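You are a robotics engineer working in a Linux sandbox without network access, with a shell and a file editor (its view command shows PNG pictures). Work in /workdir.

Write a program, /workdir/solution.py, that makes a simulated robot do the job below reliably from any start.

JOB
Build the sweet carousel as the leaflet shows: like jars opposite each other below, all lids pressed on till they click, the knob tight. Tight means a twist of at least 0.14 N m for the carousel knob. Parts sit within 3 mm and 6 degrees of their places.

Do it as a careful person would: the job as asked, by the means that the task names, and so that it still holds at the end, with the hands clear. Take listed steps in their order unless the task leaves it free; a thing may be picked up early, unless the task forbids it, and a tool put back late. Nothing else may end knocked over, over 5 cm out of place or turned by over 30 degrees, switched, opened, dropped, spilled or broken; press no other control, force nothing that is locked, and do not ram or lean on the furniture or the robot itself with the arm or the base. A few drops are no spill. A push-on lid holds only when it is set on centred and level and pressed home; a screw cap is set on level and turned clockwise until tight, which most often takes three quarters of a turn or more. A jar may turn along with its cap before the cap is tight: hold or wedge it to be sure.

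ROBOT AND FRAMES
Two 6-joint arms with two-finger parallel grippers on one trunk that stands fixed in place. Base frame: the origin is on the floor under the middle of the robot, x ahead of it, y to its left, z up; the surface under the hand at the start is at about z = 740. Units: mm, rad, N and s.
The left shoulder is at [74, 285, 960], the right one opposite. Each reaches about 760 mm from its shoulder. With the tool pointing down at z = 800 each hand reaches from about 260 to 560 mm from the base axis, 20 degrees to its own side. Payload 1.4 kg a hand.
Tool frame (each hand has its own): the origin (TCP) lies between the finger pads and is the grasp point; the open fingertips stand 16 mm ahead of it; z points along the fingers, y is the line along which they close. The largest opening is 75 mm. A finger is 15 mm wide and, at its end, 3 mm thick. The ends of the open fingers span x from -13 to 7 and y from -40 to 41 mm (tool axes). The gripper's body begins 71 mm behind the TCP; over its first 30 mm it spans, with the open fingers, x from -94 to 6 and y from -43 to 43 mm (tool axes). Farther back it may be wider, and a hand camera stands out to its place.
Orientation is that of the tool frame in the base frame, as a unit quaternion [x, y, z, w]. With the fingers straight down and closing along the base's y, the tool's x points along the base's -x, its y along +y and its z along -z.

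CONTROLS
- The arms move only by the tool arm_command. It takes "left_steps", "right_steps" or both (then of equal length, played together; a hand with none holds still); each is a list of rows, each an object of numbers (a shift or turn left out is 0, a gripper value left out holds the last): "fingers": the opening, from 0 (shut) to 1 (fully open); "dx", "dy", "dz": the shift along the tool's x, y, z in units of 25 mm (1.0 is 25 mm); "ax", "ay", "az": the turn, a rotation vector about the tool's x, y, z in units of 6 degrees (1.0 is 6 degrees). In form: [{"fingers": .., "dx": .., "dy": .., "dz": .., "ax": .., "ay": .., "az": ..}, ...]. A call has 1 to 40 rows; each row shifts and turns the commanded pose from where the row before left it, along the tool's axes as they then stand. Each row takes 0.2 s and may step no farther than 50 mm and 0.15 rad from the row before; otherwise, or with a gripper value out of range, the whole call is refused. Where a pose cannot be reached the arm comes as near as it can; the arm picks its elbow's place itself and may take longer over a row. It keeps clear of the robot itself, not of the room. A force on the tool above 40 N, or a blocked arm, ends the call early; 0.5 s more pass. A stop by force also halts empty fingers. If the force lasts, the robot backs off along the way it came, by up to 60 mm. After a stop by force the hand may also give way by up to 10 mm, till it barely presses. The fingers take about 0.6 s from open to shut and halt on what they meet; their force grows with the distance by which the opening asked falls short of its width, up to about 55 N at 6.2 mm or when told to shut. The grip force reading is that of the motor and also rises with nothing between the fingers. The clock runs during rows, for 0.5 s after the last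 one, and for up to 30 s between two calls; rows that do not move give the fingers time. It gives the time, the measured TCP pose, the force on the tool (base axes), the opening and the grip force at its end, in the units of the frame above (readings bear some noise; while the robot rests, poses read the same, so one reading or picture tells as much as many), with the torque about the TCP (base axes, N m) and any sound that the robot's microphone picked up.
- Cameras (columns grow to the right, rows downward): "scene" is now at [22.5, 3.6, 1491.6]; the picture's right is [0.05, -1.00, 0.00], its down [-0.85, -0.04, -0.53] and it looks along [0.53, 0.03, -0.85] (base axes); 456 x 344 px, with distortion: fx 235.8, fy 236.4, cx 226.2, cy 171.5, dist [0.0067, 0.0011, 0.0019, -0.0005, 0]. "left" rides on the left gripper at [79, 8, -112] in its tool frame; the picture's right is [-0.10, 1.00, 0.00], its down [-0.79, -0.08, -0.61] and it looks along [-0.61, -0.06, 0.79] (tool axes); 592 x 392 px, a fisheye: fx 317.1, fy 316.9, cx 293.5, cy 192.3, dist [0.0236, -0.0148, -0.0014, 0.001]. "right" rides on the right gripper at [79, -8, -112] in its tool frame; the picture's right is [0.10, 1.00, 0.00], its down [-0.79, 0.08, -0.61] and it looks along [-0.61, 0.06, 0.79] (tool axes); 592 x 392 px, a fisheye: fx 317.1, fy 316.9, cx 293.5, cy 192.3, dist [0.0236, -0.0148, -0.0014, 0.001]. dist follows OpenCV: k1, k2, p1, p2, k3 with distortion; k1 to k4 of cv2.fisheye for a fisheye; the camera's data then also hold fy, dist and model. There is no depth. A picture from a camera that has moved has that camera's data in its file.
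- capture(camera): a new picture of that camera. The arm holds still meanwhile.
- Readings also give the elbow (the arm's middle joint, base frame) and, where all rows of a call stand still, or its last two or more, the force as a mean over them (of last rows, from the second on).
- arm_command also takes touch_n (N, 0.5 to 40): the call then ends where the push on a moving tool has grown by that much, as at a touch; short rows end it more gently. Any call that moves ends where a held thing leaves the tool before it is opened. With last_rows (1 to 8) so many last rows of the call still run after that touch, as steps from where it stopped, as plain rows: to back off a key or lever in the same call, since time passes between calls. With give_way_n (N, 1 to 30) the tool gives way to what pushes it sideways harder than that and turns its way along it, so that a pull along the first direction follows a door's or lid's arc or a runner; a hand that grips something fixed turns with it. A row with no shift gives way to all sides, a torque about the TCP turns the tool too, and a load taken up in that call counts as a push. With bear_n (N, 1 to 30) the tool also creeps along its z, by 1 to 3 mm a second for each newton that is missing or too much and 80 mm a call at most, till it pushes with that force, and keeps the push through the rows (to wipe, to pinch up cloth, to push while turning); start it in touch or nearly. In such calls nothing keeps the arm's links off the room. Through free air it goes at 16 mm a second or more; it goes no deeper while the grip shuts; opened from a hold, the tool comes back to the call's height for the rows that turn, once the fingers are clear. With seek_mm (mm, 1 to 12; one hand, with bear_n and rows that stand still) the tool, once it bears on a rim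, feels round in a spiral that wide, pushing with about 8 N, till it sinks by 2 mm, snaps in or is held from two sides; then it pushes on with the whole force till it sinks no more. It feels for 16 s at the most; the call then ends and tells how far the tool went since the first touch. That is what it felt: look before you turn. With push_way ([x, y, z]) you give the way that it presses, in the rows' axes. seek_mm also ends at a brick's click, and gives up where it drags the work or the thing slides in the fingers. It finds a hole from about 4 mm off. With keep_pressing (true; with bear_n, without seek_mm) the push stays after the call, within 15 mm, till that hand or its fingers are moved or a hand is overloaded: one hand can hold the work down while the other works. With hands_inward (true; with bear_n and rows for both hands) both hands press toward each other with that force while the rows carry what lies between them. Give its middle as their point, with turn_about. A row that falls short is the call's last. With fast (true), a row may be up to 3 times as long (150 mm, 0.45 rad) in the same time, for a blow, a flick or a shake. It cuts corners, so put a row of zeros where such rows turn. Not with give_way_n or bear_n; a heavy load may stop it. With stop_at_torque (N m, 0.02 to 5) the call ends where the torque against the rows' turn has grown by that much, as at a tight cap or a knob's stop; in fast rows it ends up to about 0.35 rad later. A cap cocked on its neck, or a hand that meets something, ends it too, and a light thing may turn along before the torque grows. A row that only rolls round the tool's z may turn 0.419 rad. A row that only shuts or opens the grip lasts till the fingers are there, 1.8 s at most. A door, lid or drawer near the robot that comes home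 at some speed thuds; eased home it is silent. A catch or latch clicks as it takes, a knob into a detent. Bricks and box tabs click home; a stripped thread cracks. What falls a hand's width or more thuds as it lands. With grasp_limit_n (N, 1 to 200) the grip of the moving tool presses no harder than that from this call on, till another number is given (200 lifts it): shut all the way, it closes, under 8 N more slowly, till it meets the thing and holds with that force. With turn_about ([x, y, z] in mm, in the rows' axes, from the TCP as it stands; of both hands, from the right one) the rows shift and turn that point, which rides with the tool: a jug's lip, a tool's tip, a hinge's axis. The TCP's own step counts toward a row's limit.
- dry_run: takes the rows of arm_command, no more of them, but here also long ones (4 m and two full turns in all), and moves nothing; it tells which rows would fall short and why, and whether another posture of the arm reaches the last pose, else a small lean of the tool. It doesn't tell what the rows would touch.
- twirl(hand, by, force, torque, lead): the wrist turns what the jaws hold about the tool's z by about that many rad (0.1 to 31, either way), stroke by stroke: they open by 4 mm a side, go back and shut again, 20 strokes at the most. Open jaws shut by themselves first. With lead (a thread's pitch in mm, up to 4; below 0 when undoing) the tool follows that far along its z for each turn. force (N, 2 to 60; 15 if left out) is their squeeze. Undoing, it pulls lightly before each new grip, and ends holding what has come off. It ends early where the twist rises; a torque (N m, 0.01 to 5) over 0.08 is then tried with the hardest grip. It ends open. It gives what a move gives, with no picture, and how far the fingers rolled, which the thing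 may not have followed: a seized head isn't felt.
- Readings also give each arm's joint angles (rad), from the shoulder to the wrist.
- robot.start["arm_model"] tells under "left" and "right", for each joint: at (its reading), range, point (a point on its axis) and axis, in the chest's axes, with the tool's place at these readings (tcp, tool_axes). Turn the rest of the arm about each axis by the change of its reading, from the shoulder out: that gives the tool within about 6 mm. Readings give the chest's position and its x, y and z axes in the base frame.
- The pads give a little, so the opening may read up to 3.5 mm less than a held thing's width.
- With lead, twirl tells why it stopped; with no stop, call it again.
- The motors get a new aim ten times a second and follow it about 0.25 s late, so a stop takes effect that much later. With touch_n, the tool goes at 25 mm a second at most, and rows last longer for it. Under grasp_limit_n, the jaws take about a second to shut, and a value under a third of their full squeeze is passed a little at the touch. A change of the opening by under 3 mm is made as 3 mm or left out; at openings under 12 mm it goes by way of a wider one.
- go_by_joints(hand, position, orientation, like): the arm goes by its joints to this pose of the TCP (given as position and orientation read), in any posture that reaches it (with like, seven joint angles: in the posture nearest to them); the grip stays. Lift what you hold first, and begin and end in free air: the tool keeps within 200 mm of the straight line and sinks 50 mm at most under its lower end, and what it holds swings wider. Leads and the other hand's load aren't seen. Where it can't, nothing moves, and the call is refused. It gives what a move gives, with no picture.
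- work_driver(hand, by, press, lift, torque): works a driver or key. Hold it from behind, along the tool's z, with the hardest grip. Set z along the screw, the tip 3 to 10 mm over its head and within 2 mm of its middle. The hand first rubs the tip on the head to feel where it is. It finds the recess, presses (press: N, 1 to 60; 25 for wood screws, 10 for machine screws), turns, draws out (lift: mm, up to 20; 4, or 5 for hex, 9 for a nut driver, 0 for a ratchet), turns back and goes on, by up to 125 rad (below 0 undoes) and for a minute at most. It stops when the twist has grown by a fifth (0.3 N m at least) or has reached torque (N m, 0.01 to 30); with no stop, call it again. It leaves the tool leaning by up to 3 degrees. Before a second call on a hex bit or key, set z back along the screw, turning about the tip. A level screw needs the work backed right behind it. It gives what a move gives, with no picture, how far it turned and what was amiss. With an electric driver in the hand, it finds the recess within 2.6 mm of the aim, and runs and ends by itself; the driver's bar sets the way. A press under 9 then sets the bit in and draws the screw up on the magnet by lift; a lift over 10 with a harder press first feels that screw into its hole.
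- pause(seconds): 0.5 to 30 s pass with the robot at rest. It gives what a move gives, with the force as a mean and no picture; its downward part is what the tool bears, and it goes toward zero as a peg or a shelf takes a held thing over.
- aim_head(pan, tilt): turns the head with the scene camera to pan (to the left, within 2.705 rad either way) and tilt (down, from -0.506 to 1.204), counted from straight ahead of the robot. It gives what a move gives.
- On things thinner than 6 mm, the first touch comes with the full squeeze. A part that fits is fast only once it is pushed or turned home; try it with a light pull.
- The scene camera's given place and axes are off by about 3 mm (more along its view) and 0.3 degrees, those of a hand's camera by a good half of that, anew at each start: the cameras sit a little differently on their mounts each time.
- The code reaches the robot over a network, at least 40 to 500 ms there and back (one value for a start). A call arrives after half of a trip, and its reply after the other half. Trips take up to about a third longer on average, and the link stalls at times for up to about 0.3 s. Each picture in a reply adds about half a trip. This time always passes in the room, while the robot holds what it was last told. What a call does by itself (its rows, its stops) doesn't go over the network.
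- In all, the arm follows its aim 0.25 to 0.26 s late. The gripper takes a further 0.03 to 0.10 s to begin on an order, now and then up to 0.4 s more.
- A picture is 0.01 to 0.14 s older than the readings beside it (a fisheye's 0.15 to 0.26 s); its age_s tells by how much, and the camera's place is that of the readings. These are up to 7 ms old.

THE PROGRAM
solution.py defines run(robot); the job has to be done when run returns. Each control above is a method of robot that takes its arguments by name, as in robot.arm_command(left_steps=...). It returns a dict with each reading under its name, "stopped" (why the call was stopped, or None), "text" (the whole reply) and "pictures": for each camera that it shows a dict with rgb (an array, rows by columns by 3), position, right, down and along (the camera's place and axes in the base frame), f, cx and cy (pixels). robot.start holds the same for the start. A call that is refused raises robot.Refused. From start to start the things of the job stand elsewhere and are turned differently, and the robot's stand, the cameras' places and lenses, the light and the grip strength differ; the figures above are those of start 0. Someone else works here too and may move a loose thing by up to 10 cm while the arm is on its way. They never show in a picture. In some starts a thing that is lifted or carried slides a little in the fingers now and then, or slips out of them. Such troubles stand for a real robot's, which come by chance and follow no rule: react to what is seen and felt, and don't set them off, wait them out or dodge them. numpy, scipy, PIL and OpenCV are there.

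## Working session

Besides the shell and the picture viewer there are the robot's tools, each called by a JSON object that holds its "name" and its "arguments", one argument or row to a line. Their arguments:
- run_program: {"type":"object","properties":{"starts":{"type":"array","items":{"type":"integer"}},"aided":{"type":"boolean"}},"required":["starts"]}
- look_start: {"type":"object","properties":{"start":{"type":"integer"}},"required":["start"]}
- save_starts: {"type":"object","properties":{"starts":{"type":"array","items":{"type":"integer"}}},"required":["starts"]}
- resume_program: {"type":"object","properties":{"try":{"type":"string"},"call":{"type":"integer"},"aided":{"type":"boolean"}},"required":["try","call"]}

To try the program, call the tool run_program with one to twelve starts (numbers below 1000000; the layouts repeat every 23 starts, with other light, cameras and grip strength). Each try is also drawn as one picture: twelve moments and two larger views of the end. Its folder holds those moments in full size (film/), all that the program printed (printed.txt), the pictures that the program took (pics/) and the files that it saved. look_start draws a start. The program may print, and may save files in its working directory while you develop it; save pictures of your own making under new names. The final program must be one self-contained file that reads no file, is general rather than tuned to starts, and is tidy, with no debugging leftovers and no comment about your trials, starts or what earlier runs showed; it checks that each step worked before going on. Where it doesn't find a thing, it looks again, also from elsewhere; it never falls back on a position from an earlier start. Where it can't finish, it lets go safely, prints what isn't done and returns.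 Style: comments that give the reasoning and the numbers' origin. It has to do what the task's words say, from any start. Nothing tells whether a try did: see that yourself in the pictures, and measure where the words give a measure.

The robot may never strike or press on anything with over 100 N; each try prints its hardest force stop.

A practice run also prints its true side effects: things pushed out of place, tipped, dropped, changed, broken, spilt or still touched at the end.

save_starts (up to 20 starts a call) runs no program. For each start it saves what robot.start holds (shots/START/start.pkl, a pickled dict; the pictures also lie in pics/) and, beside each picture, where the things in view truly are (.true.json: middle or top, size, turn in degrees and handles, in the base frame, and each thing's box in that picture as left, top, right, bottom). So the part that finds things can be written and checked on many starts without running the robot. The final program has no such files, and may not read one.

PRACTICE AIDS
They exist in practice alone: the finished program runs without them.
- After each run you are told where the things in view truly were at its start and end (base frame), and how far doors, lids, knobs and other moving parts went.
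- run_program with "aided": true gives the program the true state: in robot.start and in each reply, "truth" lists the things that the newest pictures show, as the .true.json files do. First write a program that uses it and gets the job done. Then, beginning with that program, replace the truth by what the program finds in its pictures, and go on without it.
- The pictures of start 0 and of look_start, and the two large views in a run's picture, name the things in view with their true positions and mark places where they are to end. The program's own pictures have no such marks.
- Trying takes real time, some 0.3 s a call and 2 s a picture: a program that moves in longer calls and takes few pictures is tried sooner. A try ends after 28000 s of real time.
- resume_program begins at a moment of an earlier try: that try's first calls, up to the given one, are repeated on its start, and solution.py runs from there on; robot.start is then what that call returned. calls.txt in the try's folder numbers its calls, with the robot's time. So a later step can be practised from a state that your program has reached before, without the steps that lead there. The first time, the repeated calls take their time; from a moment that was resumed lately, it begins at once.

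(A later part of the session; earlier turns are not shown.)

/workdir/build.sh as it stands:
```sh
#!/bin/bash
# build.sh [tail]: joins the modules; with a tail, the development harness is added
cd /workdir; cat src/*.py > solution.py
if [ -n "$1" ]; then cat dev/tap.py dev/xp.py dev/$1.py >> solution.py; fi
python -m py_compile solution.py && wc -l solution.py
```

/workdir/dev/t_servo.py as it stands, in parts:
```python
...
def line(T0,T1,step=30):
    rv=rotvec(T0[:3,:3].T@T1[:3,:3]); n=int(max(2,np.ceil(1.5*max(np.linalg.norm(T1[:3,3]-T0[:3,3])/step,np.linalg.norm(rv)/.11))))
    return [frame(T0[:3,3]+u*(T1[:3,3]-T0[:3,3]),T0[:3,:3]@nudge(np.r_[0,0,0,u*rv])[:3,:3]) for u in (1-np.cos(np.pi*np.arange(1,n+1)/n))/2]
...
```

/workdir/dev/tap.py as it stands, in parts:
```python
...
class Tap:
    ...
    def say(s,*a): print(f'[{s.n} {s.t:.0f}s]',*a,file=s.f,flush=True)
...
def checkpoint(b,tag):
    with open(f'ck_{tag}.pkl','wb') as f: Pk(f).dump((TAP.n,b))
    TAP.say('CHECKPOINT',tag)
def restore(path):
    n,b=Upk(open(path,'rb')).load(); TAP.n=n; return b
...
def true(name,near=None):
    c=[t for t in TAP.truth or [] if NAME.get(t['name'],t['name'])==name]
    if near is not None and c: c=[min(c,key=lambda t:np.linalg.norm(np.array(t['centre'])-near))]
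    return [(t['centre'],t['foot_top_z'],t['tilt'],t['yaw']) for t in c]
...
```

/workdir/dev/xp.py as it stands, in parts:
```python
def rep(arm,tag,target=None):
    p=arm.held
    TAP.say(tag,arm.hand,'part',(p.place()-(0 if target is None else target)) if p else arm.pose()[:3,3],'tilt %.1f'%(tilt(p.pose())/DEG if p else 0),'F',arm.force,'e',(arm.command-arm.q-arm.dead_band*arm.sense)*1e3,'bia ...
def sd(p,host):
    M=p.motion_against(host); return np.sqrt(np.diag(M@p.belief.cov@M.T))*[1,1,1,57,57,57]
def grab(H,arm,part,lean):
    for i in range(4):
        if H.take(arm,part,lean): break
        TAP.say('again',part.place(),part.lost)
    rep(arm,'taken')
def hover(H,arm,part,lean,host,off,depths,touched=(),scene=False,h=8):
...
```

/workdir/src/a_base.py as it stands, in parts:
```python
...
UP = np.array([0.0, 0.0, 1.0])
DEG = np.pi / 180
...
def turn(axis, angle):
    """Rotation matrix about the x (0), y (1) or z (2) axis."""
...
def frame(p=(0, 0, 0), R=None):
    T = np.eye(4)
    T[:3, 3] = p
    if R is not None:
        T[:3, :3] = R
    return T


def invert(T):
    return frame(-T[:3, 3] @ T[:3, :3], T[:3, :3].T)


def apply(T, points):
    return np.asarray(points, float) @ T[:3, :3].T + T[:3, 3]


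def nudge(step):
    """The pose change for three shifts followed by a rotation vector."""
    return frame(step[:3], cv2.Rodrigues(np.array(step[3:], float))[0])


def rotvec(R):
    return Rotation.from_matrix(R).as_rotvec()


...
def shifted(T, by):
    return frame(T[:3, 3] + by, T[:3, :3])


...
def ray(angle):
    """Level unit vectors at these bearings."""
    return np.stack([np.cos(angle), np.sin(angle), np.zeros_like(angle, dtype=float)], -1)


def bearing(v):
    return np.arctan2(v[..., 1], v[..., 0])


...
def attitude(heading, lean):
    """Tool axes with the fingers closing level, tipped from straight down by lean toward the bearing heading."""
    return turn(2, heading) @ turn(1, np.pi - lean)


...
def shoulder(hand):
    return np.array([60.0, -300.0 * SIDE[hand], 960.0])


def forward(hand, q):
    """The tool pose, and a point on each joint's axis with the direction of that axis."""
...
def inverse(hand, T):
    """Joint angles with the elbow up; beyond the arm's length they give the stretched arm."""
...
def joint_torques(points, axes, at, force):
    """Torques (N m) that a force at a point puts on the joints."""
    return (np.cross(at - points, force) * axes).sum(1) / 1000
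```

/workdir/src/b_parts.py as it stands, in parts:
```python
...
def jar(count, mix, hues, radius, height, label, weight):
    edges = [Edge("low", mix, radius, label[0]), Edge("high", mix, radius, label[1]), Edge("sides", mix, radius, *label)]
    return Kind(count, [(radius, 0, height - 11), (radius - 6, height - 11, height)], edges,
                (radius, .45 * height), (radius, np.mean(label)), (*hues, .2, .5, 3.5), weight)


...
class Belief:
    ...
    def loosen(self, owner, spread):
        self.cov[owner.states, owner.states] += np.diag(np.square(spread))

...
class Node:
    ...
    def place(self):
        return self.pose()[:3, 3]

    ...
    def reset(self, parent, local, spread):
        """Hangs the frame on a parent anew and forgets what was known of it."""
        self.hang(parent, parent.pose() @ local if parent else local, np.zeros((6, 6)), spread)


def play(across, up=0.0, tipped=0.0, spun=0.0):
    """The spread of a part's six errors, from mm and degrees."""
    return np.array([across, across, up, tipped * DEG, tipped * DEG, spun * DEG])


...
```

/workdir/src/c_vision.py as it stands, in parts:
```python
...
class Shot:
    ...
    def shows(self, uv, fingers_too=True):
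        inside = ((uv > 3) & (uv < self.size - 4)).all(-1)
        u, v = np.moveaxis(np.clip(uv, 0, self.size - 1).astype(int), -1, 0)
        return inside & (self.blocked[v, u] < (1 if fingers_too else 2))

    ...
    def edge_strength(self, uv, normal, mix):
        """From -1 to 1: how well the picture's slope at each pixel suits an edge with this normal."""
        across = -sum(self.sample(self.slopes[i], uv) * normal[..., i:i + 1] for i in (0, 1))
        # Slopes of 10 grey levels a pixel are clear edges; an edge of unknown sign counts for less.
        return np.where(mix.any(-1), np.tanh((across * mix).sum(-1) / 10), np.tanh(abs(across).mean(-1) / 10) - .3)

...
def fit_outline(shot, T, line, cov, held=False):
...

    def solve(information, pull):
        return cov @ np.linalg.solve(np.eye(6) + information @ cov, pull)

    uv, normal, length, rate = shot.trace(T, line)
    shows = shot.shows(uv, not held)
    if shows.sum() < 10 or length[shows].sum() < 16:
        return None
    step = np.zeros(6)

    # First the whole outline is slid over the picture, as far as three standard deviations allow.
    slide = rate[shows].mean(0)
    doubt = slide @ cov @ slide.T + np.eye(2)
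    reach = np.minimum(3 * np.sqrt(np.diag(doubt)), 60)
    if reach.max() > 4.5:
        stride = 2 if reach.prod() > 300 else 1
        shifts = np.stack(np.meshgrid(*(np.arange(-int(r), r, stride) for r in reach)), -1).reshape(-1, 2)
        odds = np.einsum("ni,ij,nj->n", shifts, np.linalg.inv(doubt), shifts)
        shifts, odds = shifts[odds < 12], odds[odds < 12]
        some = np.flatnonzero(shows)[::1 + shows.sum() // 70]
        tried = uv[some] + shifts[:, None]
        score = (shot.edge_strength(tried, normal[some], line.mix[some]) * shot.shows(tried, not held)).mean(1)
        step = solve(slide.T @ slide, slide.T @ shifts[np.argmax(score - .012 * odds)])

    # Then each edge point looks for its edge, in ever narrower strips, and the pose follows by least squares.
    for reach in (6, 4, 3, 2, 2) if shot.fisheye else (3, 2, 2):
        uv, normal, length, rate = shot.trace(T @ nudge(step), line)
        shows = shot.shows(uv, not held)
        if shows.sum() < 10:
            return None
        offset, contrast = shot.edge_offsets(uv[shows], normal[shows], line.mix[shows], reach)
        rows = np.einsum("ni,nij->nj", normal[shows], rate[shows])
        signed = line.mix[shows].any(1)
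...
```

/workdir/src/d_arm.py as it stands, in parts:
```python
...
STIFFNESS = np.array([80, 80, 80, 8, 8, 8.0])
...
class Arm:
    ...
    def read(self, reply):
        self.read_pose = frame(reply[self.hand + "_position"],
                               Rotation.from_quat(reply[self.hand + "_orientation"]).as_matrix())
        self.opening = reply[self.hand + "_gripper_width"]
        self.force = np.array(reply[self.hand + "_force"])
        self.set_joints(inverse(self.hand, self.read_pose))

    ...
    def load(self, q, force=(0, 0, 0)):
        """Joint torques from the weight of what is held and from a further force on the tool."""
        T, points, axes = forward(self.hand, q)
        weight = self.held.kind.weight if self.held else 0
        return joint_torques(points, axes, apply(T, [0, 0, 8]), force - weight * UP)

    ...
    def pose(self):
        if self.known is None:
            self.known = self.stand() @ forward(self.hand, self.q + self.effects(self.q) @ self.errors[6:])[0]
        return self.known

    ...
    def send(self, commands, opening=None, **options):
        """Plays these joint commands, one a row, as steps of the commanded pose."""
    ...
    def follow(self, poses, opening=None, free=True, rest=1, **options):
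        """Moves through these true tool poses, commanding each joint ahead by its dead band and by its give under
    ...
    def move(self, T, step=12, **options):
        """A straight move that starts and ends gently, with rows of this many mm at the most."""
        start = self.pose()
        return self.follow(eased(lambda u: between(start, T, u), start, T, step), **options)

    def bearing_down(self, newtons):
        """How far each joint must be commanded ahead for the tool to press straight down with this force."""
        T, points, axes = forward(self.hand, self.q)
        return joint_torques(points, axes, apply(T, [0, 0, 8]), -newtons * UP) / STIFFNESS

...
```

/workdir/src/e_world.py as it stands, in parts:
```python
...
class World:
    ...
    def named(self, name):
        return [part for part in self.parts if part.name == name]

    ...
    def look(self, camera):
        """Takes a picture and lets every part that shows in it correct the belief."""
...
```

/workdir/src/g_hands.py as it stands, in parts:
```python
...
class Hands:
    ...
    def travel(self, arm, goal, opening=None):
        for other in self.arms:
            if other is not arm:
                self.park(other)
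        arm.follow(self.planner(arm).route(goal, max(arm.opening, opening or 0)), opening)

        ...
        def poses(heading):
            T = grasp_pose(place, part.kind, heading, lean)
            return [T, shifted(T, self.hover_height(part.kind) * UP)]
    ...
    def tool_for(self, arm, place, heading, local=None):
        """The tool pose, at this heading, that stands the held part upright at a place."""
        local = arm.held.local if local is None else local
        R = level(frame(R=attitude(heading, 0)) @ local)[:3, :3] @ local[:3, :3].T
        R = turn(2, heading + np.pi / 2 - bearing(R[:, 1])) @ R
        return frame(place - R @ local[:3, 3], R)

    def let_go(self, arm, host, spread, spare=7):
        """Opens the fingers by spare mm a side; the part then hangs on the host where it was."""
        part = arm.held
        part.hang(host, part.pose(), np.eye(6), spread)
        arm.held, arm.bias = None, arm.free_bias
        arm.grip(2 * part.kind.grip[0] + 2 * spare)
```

View /workdir/v/a.png

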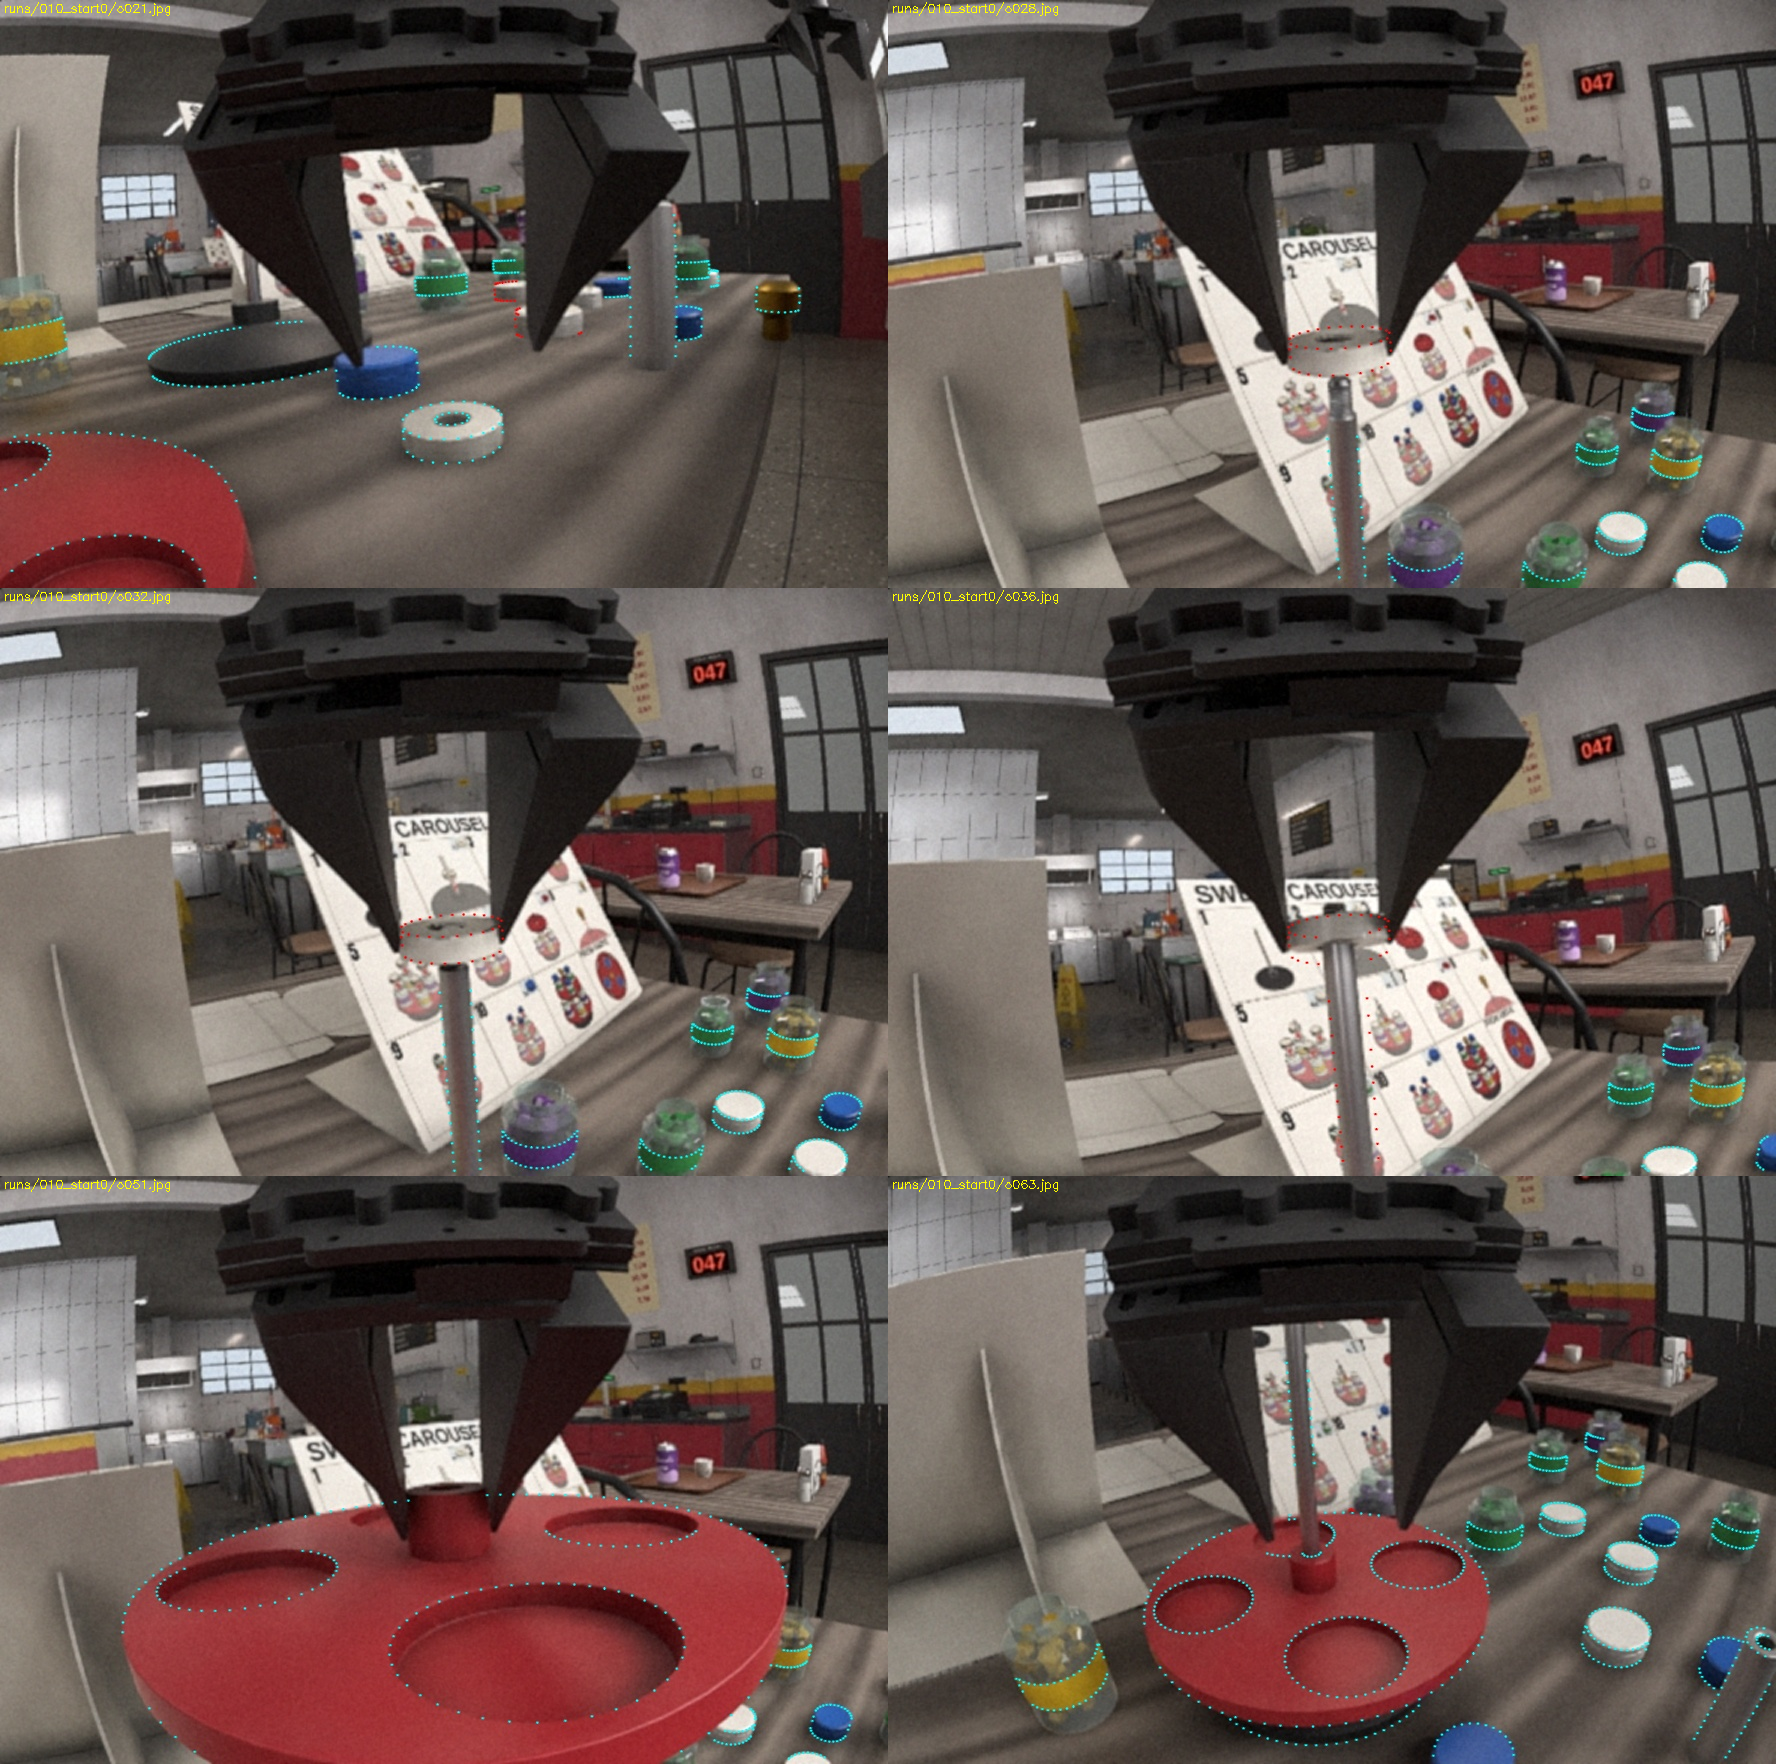

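```bash
cd /workdir && cat mont.py; rm -f a.png; python mont.py v/a.png 2 0.8 runs/011_start0/o078.jpg runs/011_start0/o084.jpg runs/011_start0/o096.jpg runs/011_start0/o100.jpg
```

```text
import sys, cv2, numpy as np
# mont.py out cols scale files...
out=sys.argv[1]; cols=int(sys.argv[2]); s=float(sys.argv[3])
ims=[]
for f in sys.argv[4:]:
    im=cv2.imread(f); im=cv2.resize(im,None,fx=s,fy=s,interpolation=cv2.INTER_CUBIC if s>1 else cv2.INTER_AREA)
    cv2.putText(im,f[-34:],(3,12),0,0.4,(0,255,255),1); ims.append(im)
h=max(i.shape[0] for i in ims); w=max(i.shape[1] for i in ims)
rows=(len(ims)+cols-1)//cols
M=np.zeros((rows*h,cols*w,3),np.uint8)
for k,i in enumerate(ims): M[k//cols*h:k//cols*h+i.shape[0],k%cols*w:k%cols*w+i.shape[1]]=i
cv2.imwrite(out,M)
```

View /workdir/v/a.png

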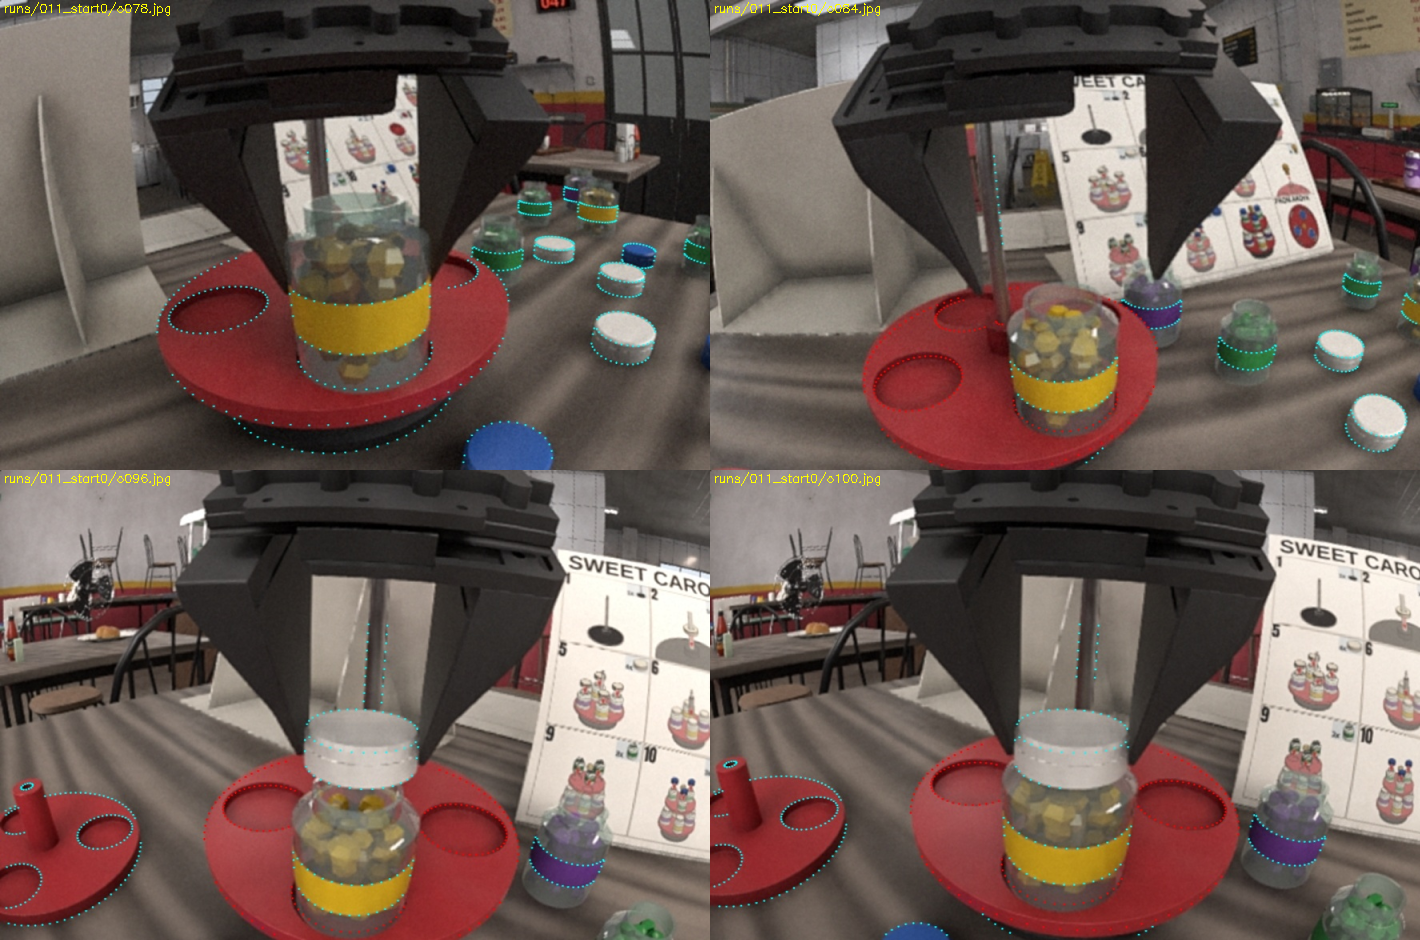

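```bash
cd /workdir && cat > dev/t4.py <<'EOF'
def main(robot):
    H=restore('/workdir/runs/011_start0/ck_lid_held.pkl'); w=H.world; L,R=H.arms
    tier=w.named('large tier')[0]; foot=w.named('foot')[0]; lid=R.held; jar=[p for p in w.named('lemon jar') if p.fitted][0]
    hd=bearing(R.pose()[:3,2])
    w.belief.loosen(tier,play(.5,.5,3,2))
    H.let_go(R,jar,play(1,1,2)); lid.fitted=True
    R.move(shifted(R.pose(),-30*ray(hd)+35*UP),step=20); w.look('right')
    TAP.say('lid local',lid.local[:3,3],sd(lid,jar),true('white lid',lid.place()),true('lemon jar',jar.place()),true('large tier'))
    top=lambda:apply(lid.pose(),[0,0,15]); lean=20*DEG; hd=bearing(top()-shoulder('left')); Rm=attitude(hd,lean)
    at=lambda h:frame(top()+h*UP-Rm@[6.5,0,16],Rm)
    H.travel(L,at(35),14); w.look('left'); L.move(at(-1),free=False); w.look('left'); rep(L,'touch'); TAP.say(top(),L.pose()[:3,3]-at(0)[:3,3])
    checkpoint(H,'touch')
    base=L.command.copy(); unit_push=L.bearing_down(1); T0=L.pose()
    try:
      for f in (6,12,15,18,21,24,27,30,33):
        r=L.send([base+(f-1.5)*unit_push]+[base+f*unit_push]*3); TAP.say(f,'moved',L.pose()[:3,3]-T0[:3,3],'F',r['left_mean force'],'M',r['left_moment'],'dq',(L.command-L.q)*1e3,'pos err',np.linalg.norm(L.aim[:3,3]-L.read_pose[:3,3]))
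        if 'click' in r['text']: break
      L.send([base+u*f*unit_push for u in (.75,.5,.25,0,0)])
    except Trouble as e: TAP.say(e)
    L.move(at(35)); w.belief.loosen(tier,play(0,spun=2));w.belief.loosen(lid,play(.5,3,2)); w.look('left')
    TAP.say('lid local',lid.local[:3,3],sd(lid,jar),true('white lid',lid.place()),true('lemon jar',jar.place()),true('large tier'),true('foot'))
EOF
./build.sh t4
```

```text
1282 solution.py
```

{"name": "resume_program", "arguments": {
  "try": "011_start0",
  "call": 100,
  "aided": true
}}

```text
start 0: the program ran to its end; ended at 276 s after 19 calls; force stops 0; side effects: none; picture: runs/012_start0/film.png
truly, at the start (base frame, mm): carousel foot middle [530.0, -7.0, 850.0], turned -87.0 degrees; nylon washer middle [340.0, 21.0, 744.0], turned 62.0 degrees; large carousel tier middle [510.0, 402.0, 755.0], turned -21.0 degrees; lemon drop jar middle [576.0, 141.0, 774.0], turned -69.0 degrees; grape drop jar middle [609.0, -131.0, 774.0], turned -95.0 degrees; lemon drop jar middle [499.0, -400.0, 774.0], turned -90.0 degrees; grape drop jar middle [559.0, -501.0, 774.0], turned 8.0 degrees; small carousel tier middle [363.0, 173.0, 770.0], turned -90.0 degrees; mint drop jar middle [589.0, -389.0, 768.0], turned -18.0 degrees; mint drop jar middle [530.0, -186.0, 768.0], turned 95.0 degrees; mint drop jar middle [350.0, -338.0, 768.0], turned 18.0 degrees; spindle sleeve middle [310.0, -91.0, 777.0], turned 125.0 degrees; large jar lid middle [397.0, -143.0, 747.0], turned -179.0 degrees; large jar lid middle [512.0, -280.0, 747.0], turned -71.0 degrees; large jar lid middle [425.0, -243.0, 747.0], turned 22.0 degrees; large jar lid middle [354.0, -422.0, 747.0], turned 66.0 degrees
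truly, at the end (base frame, mm): carousel foot middle [530.0, -7.0, 850.0], turned -87.0 degrees; large carousel tier middle [531.0, -7.0, 799.0], turned -26.0 degrees; lemon drop jar middle [470.0, -28.0, 817.0], turned -52.0 degrees; grape drop jar middle [609.0, -131.0, 774.0], turned -95.0 degrees; lemon drop jar middle [499.0, -400.0, 774.0], turned -90.0 degrees; grape drop jar middle [559.0, -501.0, 774.0], turned 8.0 degrees; small carousel tier middle [363.0, 173.0, 770.0], turned -90.0 degrees; mint drop jar middle [589.0, -389.0, 768.0], turned -18.0 degrees; mint drop jar middle [530.0, -186.0, 768.0], turned 95.0 degrees; mint drop jar middle [350.0, -338.0, 768.0], turned 18.0 degrees; spindle sleeve middle [310.0, -91.0, 777.0], turned 125.0 degrees; large jar lid middle [468.0, -28.0, 850.0], turned -173.0 degrees; large jar lid middle [512.0, -280.0, 747.0], turned -71.0 degrees; large jar lid middle [425.0, -243.0, 747.0], turned 22.0 degrees; large jar lid middle [354.0, -422.0, 747.0], turned 66.0 degrees; small jar lid middle [319.0, -162.0, 747.0], turned -179.0 degrees
```

```bash
cd /workdir && cat runs/012_start0/trace.txt | cut -c1-260
```

```text
[103 235s] look right lt:0.0/10 wl:0.7/0 lj:1.0/0 n 6
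[103 235s] lid local [ 2.1  0.6 60.3] [0.9 0.6 0.6 0.8 0.8 0.6] [([473.0, -41.0, 851.0], [842.0, 861.0], 4, -173.0)] [([475.0, -40.0, 817.0], [781.0, 854.0], 4, -43.0)] [([531.0, -7.0, 799.0], [775.0, 822.0], 4, -15.0)]
[106 252s] look left lt:0.6/7 wl:0.9/5 lj:1.0/0 n 15
[108 255s] look left lt:0.6/1 wl:0.7/0 lj:1.0/0 n 16
[108 255s] touch left part [477.  -40.  881.4] tilt 0.0 F [ 3.5 -3.5  0.8] e [  2.5   7.  -16.6  10.2  -1.5   4.2] bias [  1.4  -0.8 -22.2   3.7   0.7   4.3] w 14.2
[108 255s] [473.1 -38.3 859.2] [ 3.5 -1.3  4.9]
[108 255s] CHECKPOINT touch
[109 258s] 6 moved [-6.8  6.9 -6.3] F [3.12, -2.88, 5.03] M [0.06, 0.02, -0.04] dq [ 7.  29.7  0.4 23.4  3.   6.1] pos err 18.633659553690528
[110 260s] 12 moved [-8.9  9.4 -8.8] F [-0.56, 0.51, 7.43] M [0.01, 0.0, -0.01] dq [ 5.6 62.9 28.3 55.9  0.2  5.9] pos err 49.03099271888535
[111 262s] 15 moved [-10.1  10.7 -10.2] F [2.13, -1.79, 12.86] M [0.09, 0.03, -0.01] dq [ 5.5 79.9 40.9 73.   1.5  7.4] pos err 63.702328267711124
[112 263s] 18 moved [-12.4  12.6 -11.4] F [-0.23, 0.43, 14.08] M [0.05, -0.02, -0.01] dq [  4.1 106.8  35.6  99.1  -0.3   7.7] pos err 77.35027924025944
[113 265s]   TEXT heard: snap
[113 265s] 21 moved [-13.4  14.4 -12.8] F [-1.43, 0.84, 16.57] M [0.05, -0.03, -0.04] dq [  3.3 118.6  58.  107.7  -3.8  11.2] pos err 91.1496940590412
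[114 267s] 24 moved [-14.5  16.6 -15. ] F [1.19, -1.02, 20.4] M [0.09, -0.04, -0.07] dq [  3.1 132.9  72.5 121.7  -7.9  11. ] pos err 103.7282195580631
[115 269s] 27 moved [-16.4  18.7 -16.3] F [0.03, 0.13, 22.29] M [0.02, -0.03, -0.05] dq [  2.2 154.5  76.5 141.2 -10.8  11.7] pos err 116.25362523686174
[116 270s] 30 moved [-17.2  20.8 -17.3] F [2.44, -2.07, 25.99] M [0.02, 0.04, -0.1] dq [  3.1 175.1  83.4 161.7 -12.   12.6] pos err 129.2510813158553
[117 273s]   TEXT stopped in row 4 (left hand): the arm was blocked (hand on something outside); the commanded pose is now the measured one
[117 273s] the left arm was stopped: stopped in row 4 (left hand): the arm was blocked (hand on something outside); the commanded pose is now the measured one
[119 275s] look left lt:0.0/4 wl:0.0/5 lj:0.0/6 n 14
[119 275s] lid local [ 0.2  0.3 61.6] [0.6 0.6 3.  2.  2.1 0.3] [([468.0, -28.0, 850.0], [841.0, 859.0], 4, -173.0)] [([470.0, -28.0, 817.0], [781.0, 854.0], 4, -52.0)] [([531.0, -7.0, 799.0], [775.0, 822.0], 4, -26.0)] [([530.0, -7.0, 850.0], [740.0, 961.0], 
```

```bash
cd /workdir && cat > dev/an7.py <<'EOF'
import pickle
exec(open('src/a_base.py').read())
np.set_printoptions(suppress=True,precision=3,linewidth=200)
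for run,h,dq in (('011','right',np.array([0.8,96.8,69.2,208,7.6,2.4])),('012','left',np.array([3.1,175.1,83.4,161.7,-12,12.6]))):
    L=[l for l in pickle.load(open(f'runs/{run}_start0/log.pkl','rb')) if l[0]=='arm_command']
    i=[k for k,l in enumerate(L) if l[2]['stopped']][0]; r=L[i-1][2]
    T=frame(r[h+'_position'],Rotation.from_quat(r[h+'_orientation']).as_matrix()); q=inverse(h,T); A=forward(h,q+dq/1e3)[0]
    def err(A): return np.linalg.norm(A[:3,3]-T[:3,3]).round(1),np.linalg.norm(rotvec(A[:3,:3].T@T[:3,:3])).round(3)
    print(run,err(A),inverse(h,A)-q,inverse(h,A))
    for row in L[i][1][h+'_steps']:
        A=A@nudge(np.array([row[k] for k in('dx','dy','dz','ax','ay','az')])*np.r_[25,25,25,[6*DEG]*3]); print('  ',err(A),inverse(h,A)-q)
    # stiffness from the force readings
    for l in L[i-5:i]:
        r=l[2]; T=frame(r[h+'_position'],Rotation.from_quat(r[h+'_orientation']).as_matrix()); _,P,ax=forward(h,inverse(h,T))
        print('   tau',joint_torques(P,ax,T[:3,3],np.array(r[h+'_mean force']))+ax@r[h+'_moment'],'grip',r[h+'_gripper_force'])
EOF
python dev/an7.py
```

```text
011 (np.float64(113.8), np.float64(0.374)) [0.001 0.097 0.069 0.208 0.008 0.002] [ 0.58   0.577  1.856  0.437  1.58  -0.016]
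   (np.float64(124.4), np.float64(0.412)) [0.001 0.106 0.076 0.231 0.007 0.003]
   (np.float64(134.8), np.float64(0.45)) [0.001 0.114 0.082 0.253 0.007 0.003]
   (np.float64(134.8), np.float64(0.45)) [0.001 0.114 0.082 0.253 0.007 0.003]
   (np.float64(134.8), np.float64(0.45)) [0.001 0.114 0.082 0.253 0.007 0.003]
   tau [-0.179 -2.468 -1.637 -0.495  0.076  0.021] grip 31.6
   tau [-0.048 -3.639 -2.781 -1.028  0.004  0.022] grip 32.0
   tau [-0.041 -4.879 -3.682 -1.352 -0.033  0.047] grip 32.2
   tau [ 0.144 -5.977 -4.356 -1.512 -0.087  0.011] grip 32.5
   tau [ 0.125 -7.371 -5.334 -1.817 -0.057  0.046] grip 32.0
012 (np.float64(129.3), np.float64(0.421)) [ 0.003  0.175  0.083  0.162 -0.012  0.013] [ 0.7    1.124  0.948  1.18   1.553 -0.006]
   (np.float64(136.7), np.float64(0.448)) [ 0.003  0.185  0.089  0.174 -0.011  0.012]
   (np.float64(144.0), np.float64(0.476)) [ 0.003  0.195  0.095  0.186 -0.01   0.012]
   (np.float64(144.0), np.float64(0.476)) [ 0.003  0.195  0.095  0.186 -0.01   0.012]
   (np.float64(144.0), np.float64(0.476)) [ 0.003  0.195  0.095  0.186 -0.01   0.012]
   tau [-0.085 -7.084 -4.018 -0.469  0.025 -0.022] grip 0.1
   tau [ 0.188 -8.223 -4.425 -0.246 -0.048 -0.033] grip 0.1
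   tau [  0.077 -10.366  -6.223  -1.087   0.034  -0.09 ] grip 0.1
   tau [ -0.012 -11.151  -6.359  -0.743   0.022  -0.061] grip 0.0
   tau [  0.111 -13.186  -8.105  -1.555  -0.047  -0.094] grip 0.0
```

```bash
cd /workdir && python - <<'EOF'
p='src/c_vision.py'; s=open(p).read()
a=s.index("    step = np.zeros(6)\n\n    # First the whole outline is slid"); b=s.index("    # Then each edge point looks")
s=s[:a]+'''
    # First the outline is tried on a grid of poses, up to three standard deviations along each way in which its
    # errors move it across itself. The grid is 1.5 px fine, or coarser if that would take over 4000 poses.
    some = np.flatnonzero(shows)[::1 + shows.sum() // 70]
    variances, ways = np.linalg.eigh(cov)
    root = ways * np.sqrt(np.maximum(variances, 0))
    _, sizes, modes = np.linalg.svd(np.einsum("ni,nij->nj", normal[some], rate[some]) @ root / np.sqrt(len(some)))
    counts = next(n for n in (np.floor(3 * sizes / fine) for fine in 1.5 * 1.2 ** np.arange(60)) if (2 * n + 1).prod() < 4000)
    tries = np.stack(np.meshgrid(*(np.arange(-n, n + 1) * 3 / (n + .5) for n in counts)), -1).reshape(-1, 6)
    odds = (tries ** 2).sum(1)
    steps = tries[odds < 13] @ modes @ root.T
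    tried = uv[some] + np.einsum("nij,hj->hni", rate[some], steps)
    score = (shot.edge_strength(tried, normal[some], line.mix[some]) * shot.shows(tried, not held)).mean(1)
    step = steps[np.argmax(score - .012 * odds[odds < 13])]

'''+s[b:]
open(p,'w').write(s)
EOF
cat > dev/t5.py <<'EOF'
def thread2(H,arm,part,lean,seat,deep,scene=True):
    w=H.world; foot=w.named('foot')[0]
    grab(H,arm,part,lean)
    tg,hd=hover(H,arm,part,lean,foot,[0,0,221],(35,-30),scene=scene,touched=(foot,))
    arm.move(H.tool_for(arm,tg()+25*UP,hd)); arm.move(H.tool_for(arm,tg()-7*UP,hd),free=False); rep(arm,'in7',tg())
    for k in range(3):
        arm.follow([H.tool_for(arm,tg()-(8+13*u)*UP+(1.5+k)*np.sin(np.pi*u)*ray(4*np.pi*u),hd) for u in np.arange(1,13)/12],free=False); rep(arm,'in21',tg())
        if (arm.held.place()-tg())[2]<-17: break
    arm.move(H.tool_for(arm,tg()-deep*UP,hd),free=False); rep(arm,'deep',tg()); w.look(arm.hand); TAP.say(true(part.name),true('foot'))
    w.belief.loosen(foot,play(1)); spin=bearing((invert(foot.pose())@part.pose())[:3,0])
    H.let_go(arm,foot,play(1)); part.reset(foot,frame([0,0,seat],turn(2,spin)),play(.5,2,1,5*bool(part.kind.pockets))); part.fitted=True
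    rep(arm,'released'); T=arm.pose(); arm.move(shifted(T,-70*ray(hd)+25*UP),step=25); w.look(arm.hand)
    TAP.say('seat',part.local[:3,3],sd(part,foot),true(part.name),true('foot'))
def twist(arm,at):
    T,P,ax=forward(arm.hand,arm.q); tau=STIFFNESS*(arm.command-arm.q-arm.dead_band*arm.sense-arm.bias)
    W=np.linalg.solve(np.hstack([np.cross(ax,(at-P)/1000),ax]),tau); return W[:3],W[3:]*1000
def main(robot):
    H=restore('/workdir/runs/010_start0/ck_tier.pkl'); w=H.world; L,R=H.arms; foot=w.named('foot')[0]
    thread2(H,L,w.named('sleeve')[0],45*DEG,73,145); checkpoint(H,'sleeve')
    thread2(H,L,w.named('small tier')[0],42*DEG,148,70); checkpoint(H,'small')
    knob=w.named('knob')[0]; grab(H,L,knob,42*DEG)
    tg,hd=hover(H,L,knob,42*DEG,foot,[0,0,221],(35,-10),scene=False,touched=(foot,))
    checkpoint(H,'knob_hover')
    L.move(H.tool_for(L,tg()+25*UP,hd))
    for d in (3,8,13):
        L.move(H.tool_for(L,tg()-d*UP,hd),free=False); rep(L,'in%d'%d,tg())
        if (knob.place()-tg())[2]>-d+3: break
    w.look('left'); rep(L,'in',tg()); TAP.say([t for t in TAP.truth if 'knob' in t['name']])
    checkpoint(H,'knob_on')
EOF
./build.sh t5
```

```text
1289 solution.py
```

{"name": "resume_program", "arguments": {
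  "try": "010_start0",
  "call": 63,
  "aided": true
}}

```text
start 0: the program ran to its end; ended at 262 s after 55 calls; force stops 0; side effects: sc knob is still touched; picture: runs/013_start0/film.png
truly, at the start (base frame, mm): carousel foot middle [530.0, -7.0, 850.0], turned -87.0 degrees; nylon washer middle [340.0, 21.0, 744.0], turned 62.0 degrees; large carousel tier middle [510.0, 402.0, 755.0], turned -21.0 degrees; lemon drop jar middle [576.0, 141.0, 774.0], turned -69.0 degrees; grape drop jar middle [609.0, -131.0, 774.0], turned -95.0 degrees; lemon drop jar middle [499.0, -400.0, 774.0], turned -90.0 degrees; grape drop jar middle [559.0, -501.0, 774.0], turned 8.0 degrees; small carousel tier middle [363.0, 173.0, 770.0], turned -90.0 degrees; mint drop jar middle [589.0, -389.0, 768.0], turned -18.0 degrees; mint drop jar middle [530.0, -186.0, 768.0], turned 95.0 degrees; mint drop jar middle [350.0, -338.0, 768.0], turned 18.0 degrees; spindle sleeve middle [310.0, -91.0, 777.0], turned 125.0 degrees; large jar lid middle [397.0, -143.0, 747.0], turned -179.0 degrees; large jar lid middle [512.0, -280.0, 747.0], turned -71.0 degrees; large jar lid middle [425.0, -243.0, 747.0], turned 22.0 degrees; large jar lid middle [354.0, -422.0, 747.0], turned 66.0 degrees
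truly, at the end (base frame, mm): carousel foot middle [530.0, -7.0, 850.0], turned -87.0 degrees; large carousel tier middle [530.0, -7.0, 798.0], turned -67.0 degrees; lemon drop jar middle [576.0, 141.0, 774.0], turned -69.0 degrees; grape drop jar middle [609.0, -131.0, 774.0], turned -95.0 degrees; lemon drop jar middle [499.0, -400.0, 774.0], turned -90.0 degrees; grape drop jar middle [559.0, -501.0, 774.0], turned 8.0 degrees; small carousel tier middle [531.0, -7.0, 918.0], turned -101.0 degrees; mint drop jar middle [589.0, -389.0, 768.0], turned -18.0 degrees; mint drop jar middle [530.0, -186.0, 768.0], turned 95.0 degrees; mint drop jar middle [350.0, -338.0, 768.0], turned 18.0 degrees; large jar lid middle [397.0, -143.0, 747.0], turned -179.0 degrees; large jar lid middle [512.0, -280.0, 747.0], turned -71.0 degrees; large jar lid middle [425.0, -243.0, 747.0], turned 22.0 degrees; large jar lid middle [354.0, -422.0, 747.0], turned 66.0 degrees; small jar lid middle [319.0, -162.0, 747.0], turned -179.0 degrees; small jar lid middle [424.0, -323.0, 747.0], turned -22.0 degrees
```

```bash
cd /workdir && cat runs/013_start0/trace.txt | cut -c1-230 | sed 's/ e \[.*bias.*\] w/ w/'
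```

```text
[65 154s] look left lt:0.8/0 wl:0.6/0 kk:0.6/0 n 14
[67 157s] look left lt:0.9/0 kk:0.5/0 ss:0.7/0 n 14
[70 165s] taken left part [310.1 -85.6 783.7] tilt 0.1 F [-0.2 -0.2 -2.3] w 20.6
[70 165s] place cost 0.21384304138437857 0.0
[71 170s] above left part [ 0.5 -0.9 36.7] tilt 0.1 F [-2.6  2.2 -3.8] w 20.6
[72 170s] look left ss:0.9/0 n 5
[72 170s] looked left part [ 0.3 -1.9 37.6] tilt 1.0 F [-2.6  2.2 -3.8] w 20.6
[74 173s] look left ss:0.9/0 n 6
[75 173s] look scene lt:1.0/0 n 18
[75 173s] hover left part [-1.1  0.   7.8] tilt 0.9 F [ 3.3 -1.8  1.1] w 20.6
[75 173s] sd [0.9 1.5 2.7 1.6 1.  0.1] [([529.0, -7.0, 1005.0], [967.0, 1043.0], 1, 149.0)] [528.6  -4.5 968.8] [529.7  -4.6 740. ]
[77 179s] in7 left part [ 0.3  0.  -7.3] tilt 0.1 F [ 2.1 -2.4  0.8] w 20.6
[78 182s] in21 left part [  0.8  -0.  -21.7] tilt 0.2 F [ 1.3 -1.2  0.8] w 20.6
[79 187s] deep left part [   2.5   -0.3 -140.6] tilt 0.5 F [-0.5 -0.6  1.1] w 20.6
[80 187s] look left lt:0.9/0 ff:0.6/0 ss:0.9/0 n 12
[80 187s] [([530.0, -7.0, 858.0], [820.0, 895.0], 1, 149.0)] [([530.0, -7.0, 850.0], [740.0, 961.0], 0, -87.0)]
[81 189s] released left part [523.5  -0.  879. ] tilt 0.0 F [0.4 0.4 0.9] w 35.5
[83 191s] look left lt:1.0/0 ss:1.0/0 n 13
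[83 191s] seat [ 0.1  0.1 73. ] [0.4 0.5 2.  0.8 0.6 0. ] [([530.0, -7.0, 850.0], [813.0, 888.0], 0, 149.0)] [([530.0, -7.0, 850.0], [740.0, 961.0], 0, -87.0)]
[83 191s] CHECKPOINT sleeve
[85 196s] look left lt:1.0/0 n 14
[87 198s] look left lt:1.0/0 n 14
[90 206s] taken left part [362.  175.9 784.1] tilt 0.1 F [ 0.  -0.4 -3.2] w 24.8
[90 206s] place cost 0.2317544184638291 0.0
[91 211s] above left part [ 0.9 -2.5 36.3] tilt 0.2 F [-3.5  2.  -4. ] w 24.8
[92 211s] look left st:0.9/0 n 7
[92 211s] looked left part [-0.6 -3.  35.9] tilt 0.2 F [-3.5  2.  -4. ] w 24.8
[94 214s] look left st:0.9/0 n 8
[95 214s] look scene lt:1.0/0 st:0.9/0 n 17
[95 214s] hover left part [-3.1 -0.4  4.4] tilt 0.9 F [ 1.  -1.3 -1.2] w 24.8
[95 214s] sd [0.4 0.3 0.4 0.2 0.2 0.2] [([528.0, -8.0, 995.0], [964.0, 1026.0], 1, -101.0)] [526.7  -5.  965.4] [529.8  -4.6 740. ]
[97 219s] in7 left part [ -0.4   0.9 -11.6] tilt 0.6 F [ 4.  -2.5  0.5] w 24.8
[98 223s] in21 left part [ -0.1  -0.5 -22.9] tilt 0.3 F [-0.2  0.5 -2.2] w 24.8
[99 225s] deep left part [  1.    0.6 -68.3] tilt 0.3 F [-1.   0.  -0.5] w 24.8
[100 225s] look left st:0.9/0 n 7
[100 225s] [([530.0, -8.0, 923.0], [892.0, 954.0], 1, -101.0)] [([530.0, -7.0, 850.0], [740.0, 961.0], 0, -87.0)]
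[101 228s] released left part [526.7  -2.2 939.3] tilt 0.0 F [-0.5  0.1 -0.4] w 39.8
[103 230s] look left lt:1.0/0 st:0.9/0 n 11
[103 230s] seat [  0.   -0.1 148.1] [0.3 0.2 0.3 0.2 0.2 0.3] [([531.0, -7.0, 918.0], [888.0, 948.0], 0, -101.0)] [([530.0, -7.0, 850.0], [740.0, 961.0], 0, -87.0)]
[103 230s] CHECKPOINT small
[105 236s] look left lt:0.9/0 kk:0.6/0 n 14
[107 239s] look left kk:0.7/0 n 11
[110 246s] taken left part [ 251.8 -159.   779.2] tilt 1.2 F [ 0.5 -1.4 -2.8] w 27.0
[110 246s] place cost 0.2609213766478086 0.0
[111 252s] above left part [-2.6 -0.2 31.2] tilt 0.6 F [ 4.6 -2.9  1.1] w 27.0
[112 252s] look left st:0.9/0 kk:0.7/1 n 9
[112 252s] looked left part [-4.  -0.5 31.7] tilt 1.8 F [ 4.6 -2.9  1.1] w 27.0
[114 255s] look left st:0.9/0 kk:0.7/0 n 10
[114 255s] hover left part [-1.2 -0.2  9.1] tilt 0.1 F [-2.9  1.7 -1.2] w 27.0
[114 255s] sd [0.5 1.  0.4 0.6 0.4 0.1] [] [528.8  -4.7 970.1] [530.   -4.5 740. ]
[114 255s] CHECKPOINT knob_hover
[116 259s] in3 left part [-1.7  1.6 -3.9] tilt 0.6 F [ 3.7 -2.   1.1] w 27.0
[117 261s] in8 left part [-1.5  1.5 -4.5] tilt 0.2 F [ 1.8 -0.9  1.3] w 27.0
[118 261s] look left st:0.9/0 kk:0.6/0 n 8
[118 261s] in left part [-1.8  1.5 -3.6] tilt 0.3 F [ 1.8 -0.9  1.3] w 27.0
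[118 261s] []
[118 261s] CHECKPOINT knob_on
```

```bash
cd /workdir && cat > crop2.py <<'EOF'
import sys,cv2,numpy as np
# crop2.py x0 y0 x1 y1 scale cols files -> v/a.png
x0,y0,x1,y1=map(int,sys.argv[1:5]); s=float(sys.argv[5]); cols=int(sys.argv[6]); ims=[]
for f in sys.argv[7:]:
    im=cv2.imread(f)
    if f.endswith('png') and 'scene' not in f and 'film' not in f: im=cv2.resize(im,None,fx=1.5,fy=1.5,interpolation=cv2.INTER_CUBIC)[::-1,::-1]
    im=cv2.resize(im[y0:y1,x0:x1],None,fx=s,fy=s,interpolation=cv2.INTER_CUBIC); cv2.putText(im,f[-22:],(3,12),0,0.4,(0,255,255),1); ims.append(im)
while len(ims)%cols: ims.append(0*ims[0])
cv2.imwrite('v/a.png',np.vstack([np.hstack(ims[i:i+cols]) for i in range(0,len(ims),cols)]))
EOF
python crop2.py 340 230 560 480 1.7 4 runs/013_start0/o074.jpg runs/013_start0/o107.jpg runs/013_start0/o114.jpg runs/013_start0/o118.jpg; ls runs/013_start0/pics | tail -5
```

```text
142_left.png
145_left.json
145_left.png
149_left.json
149_left.png
```

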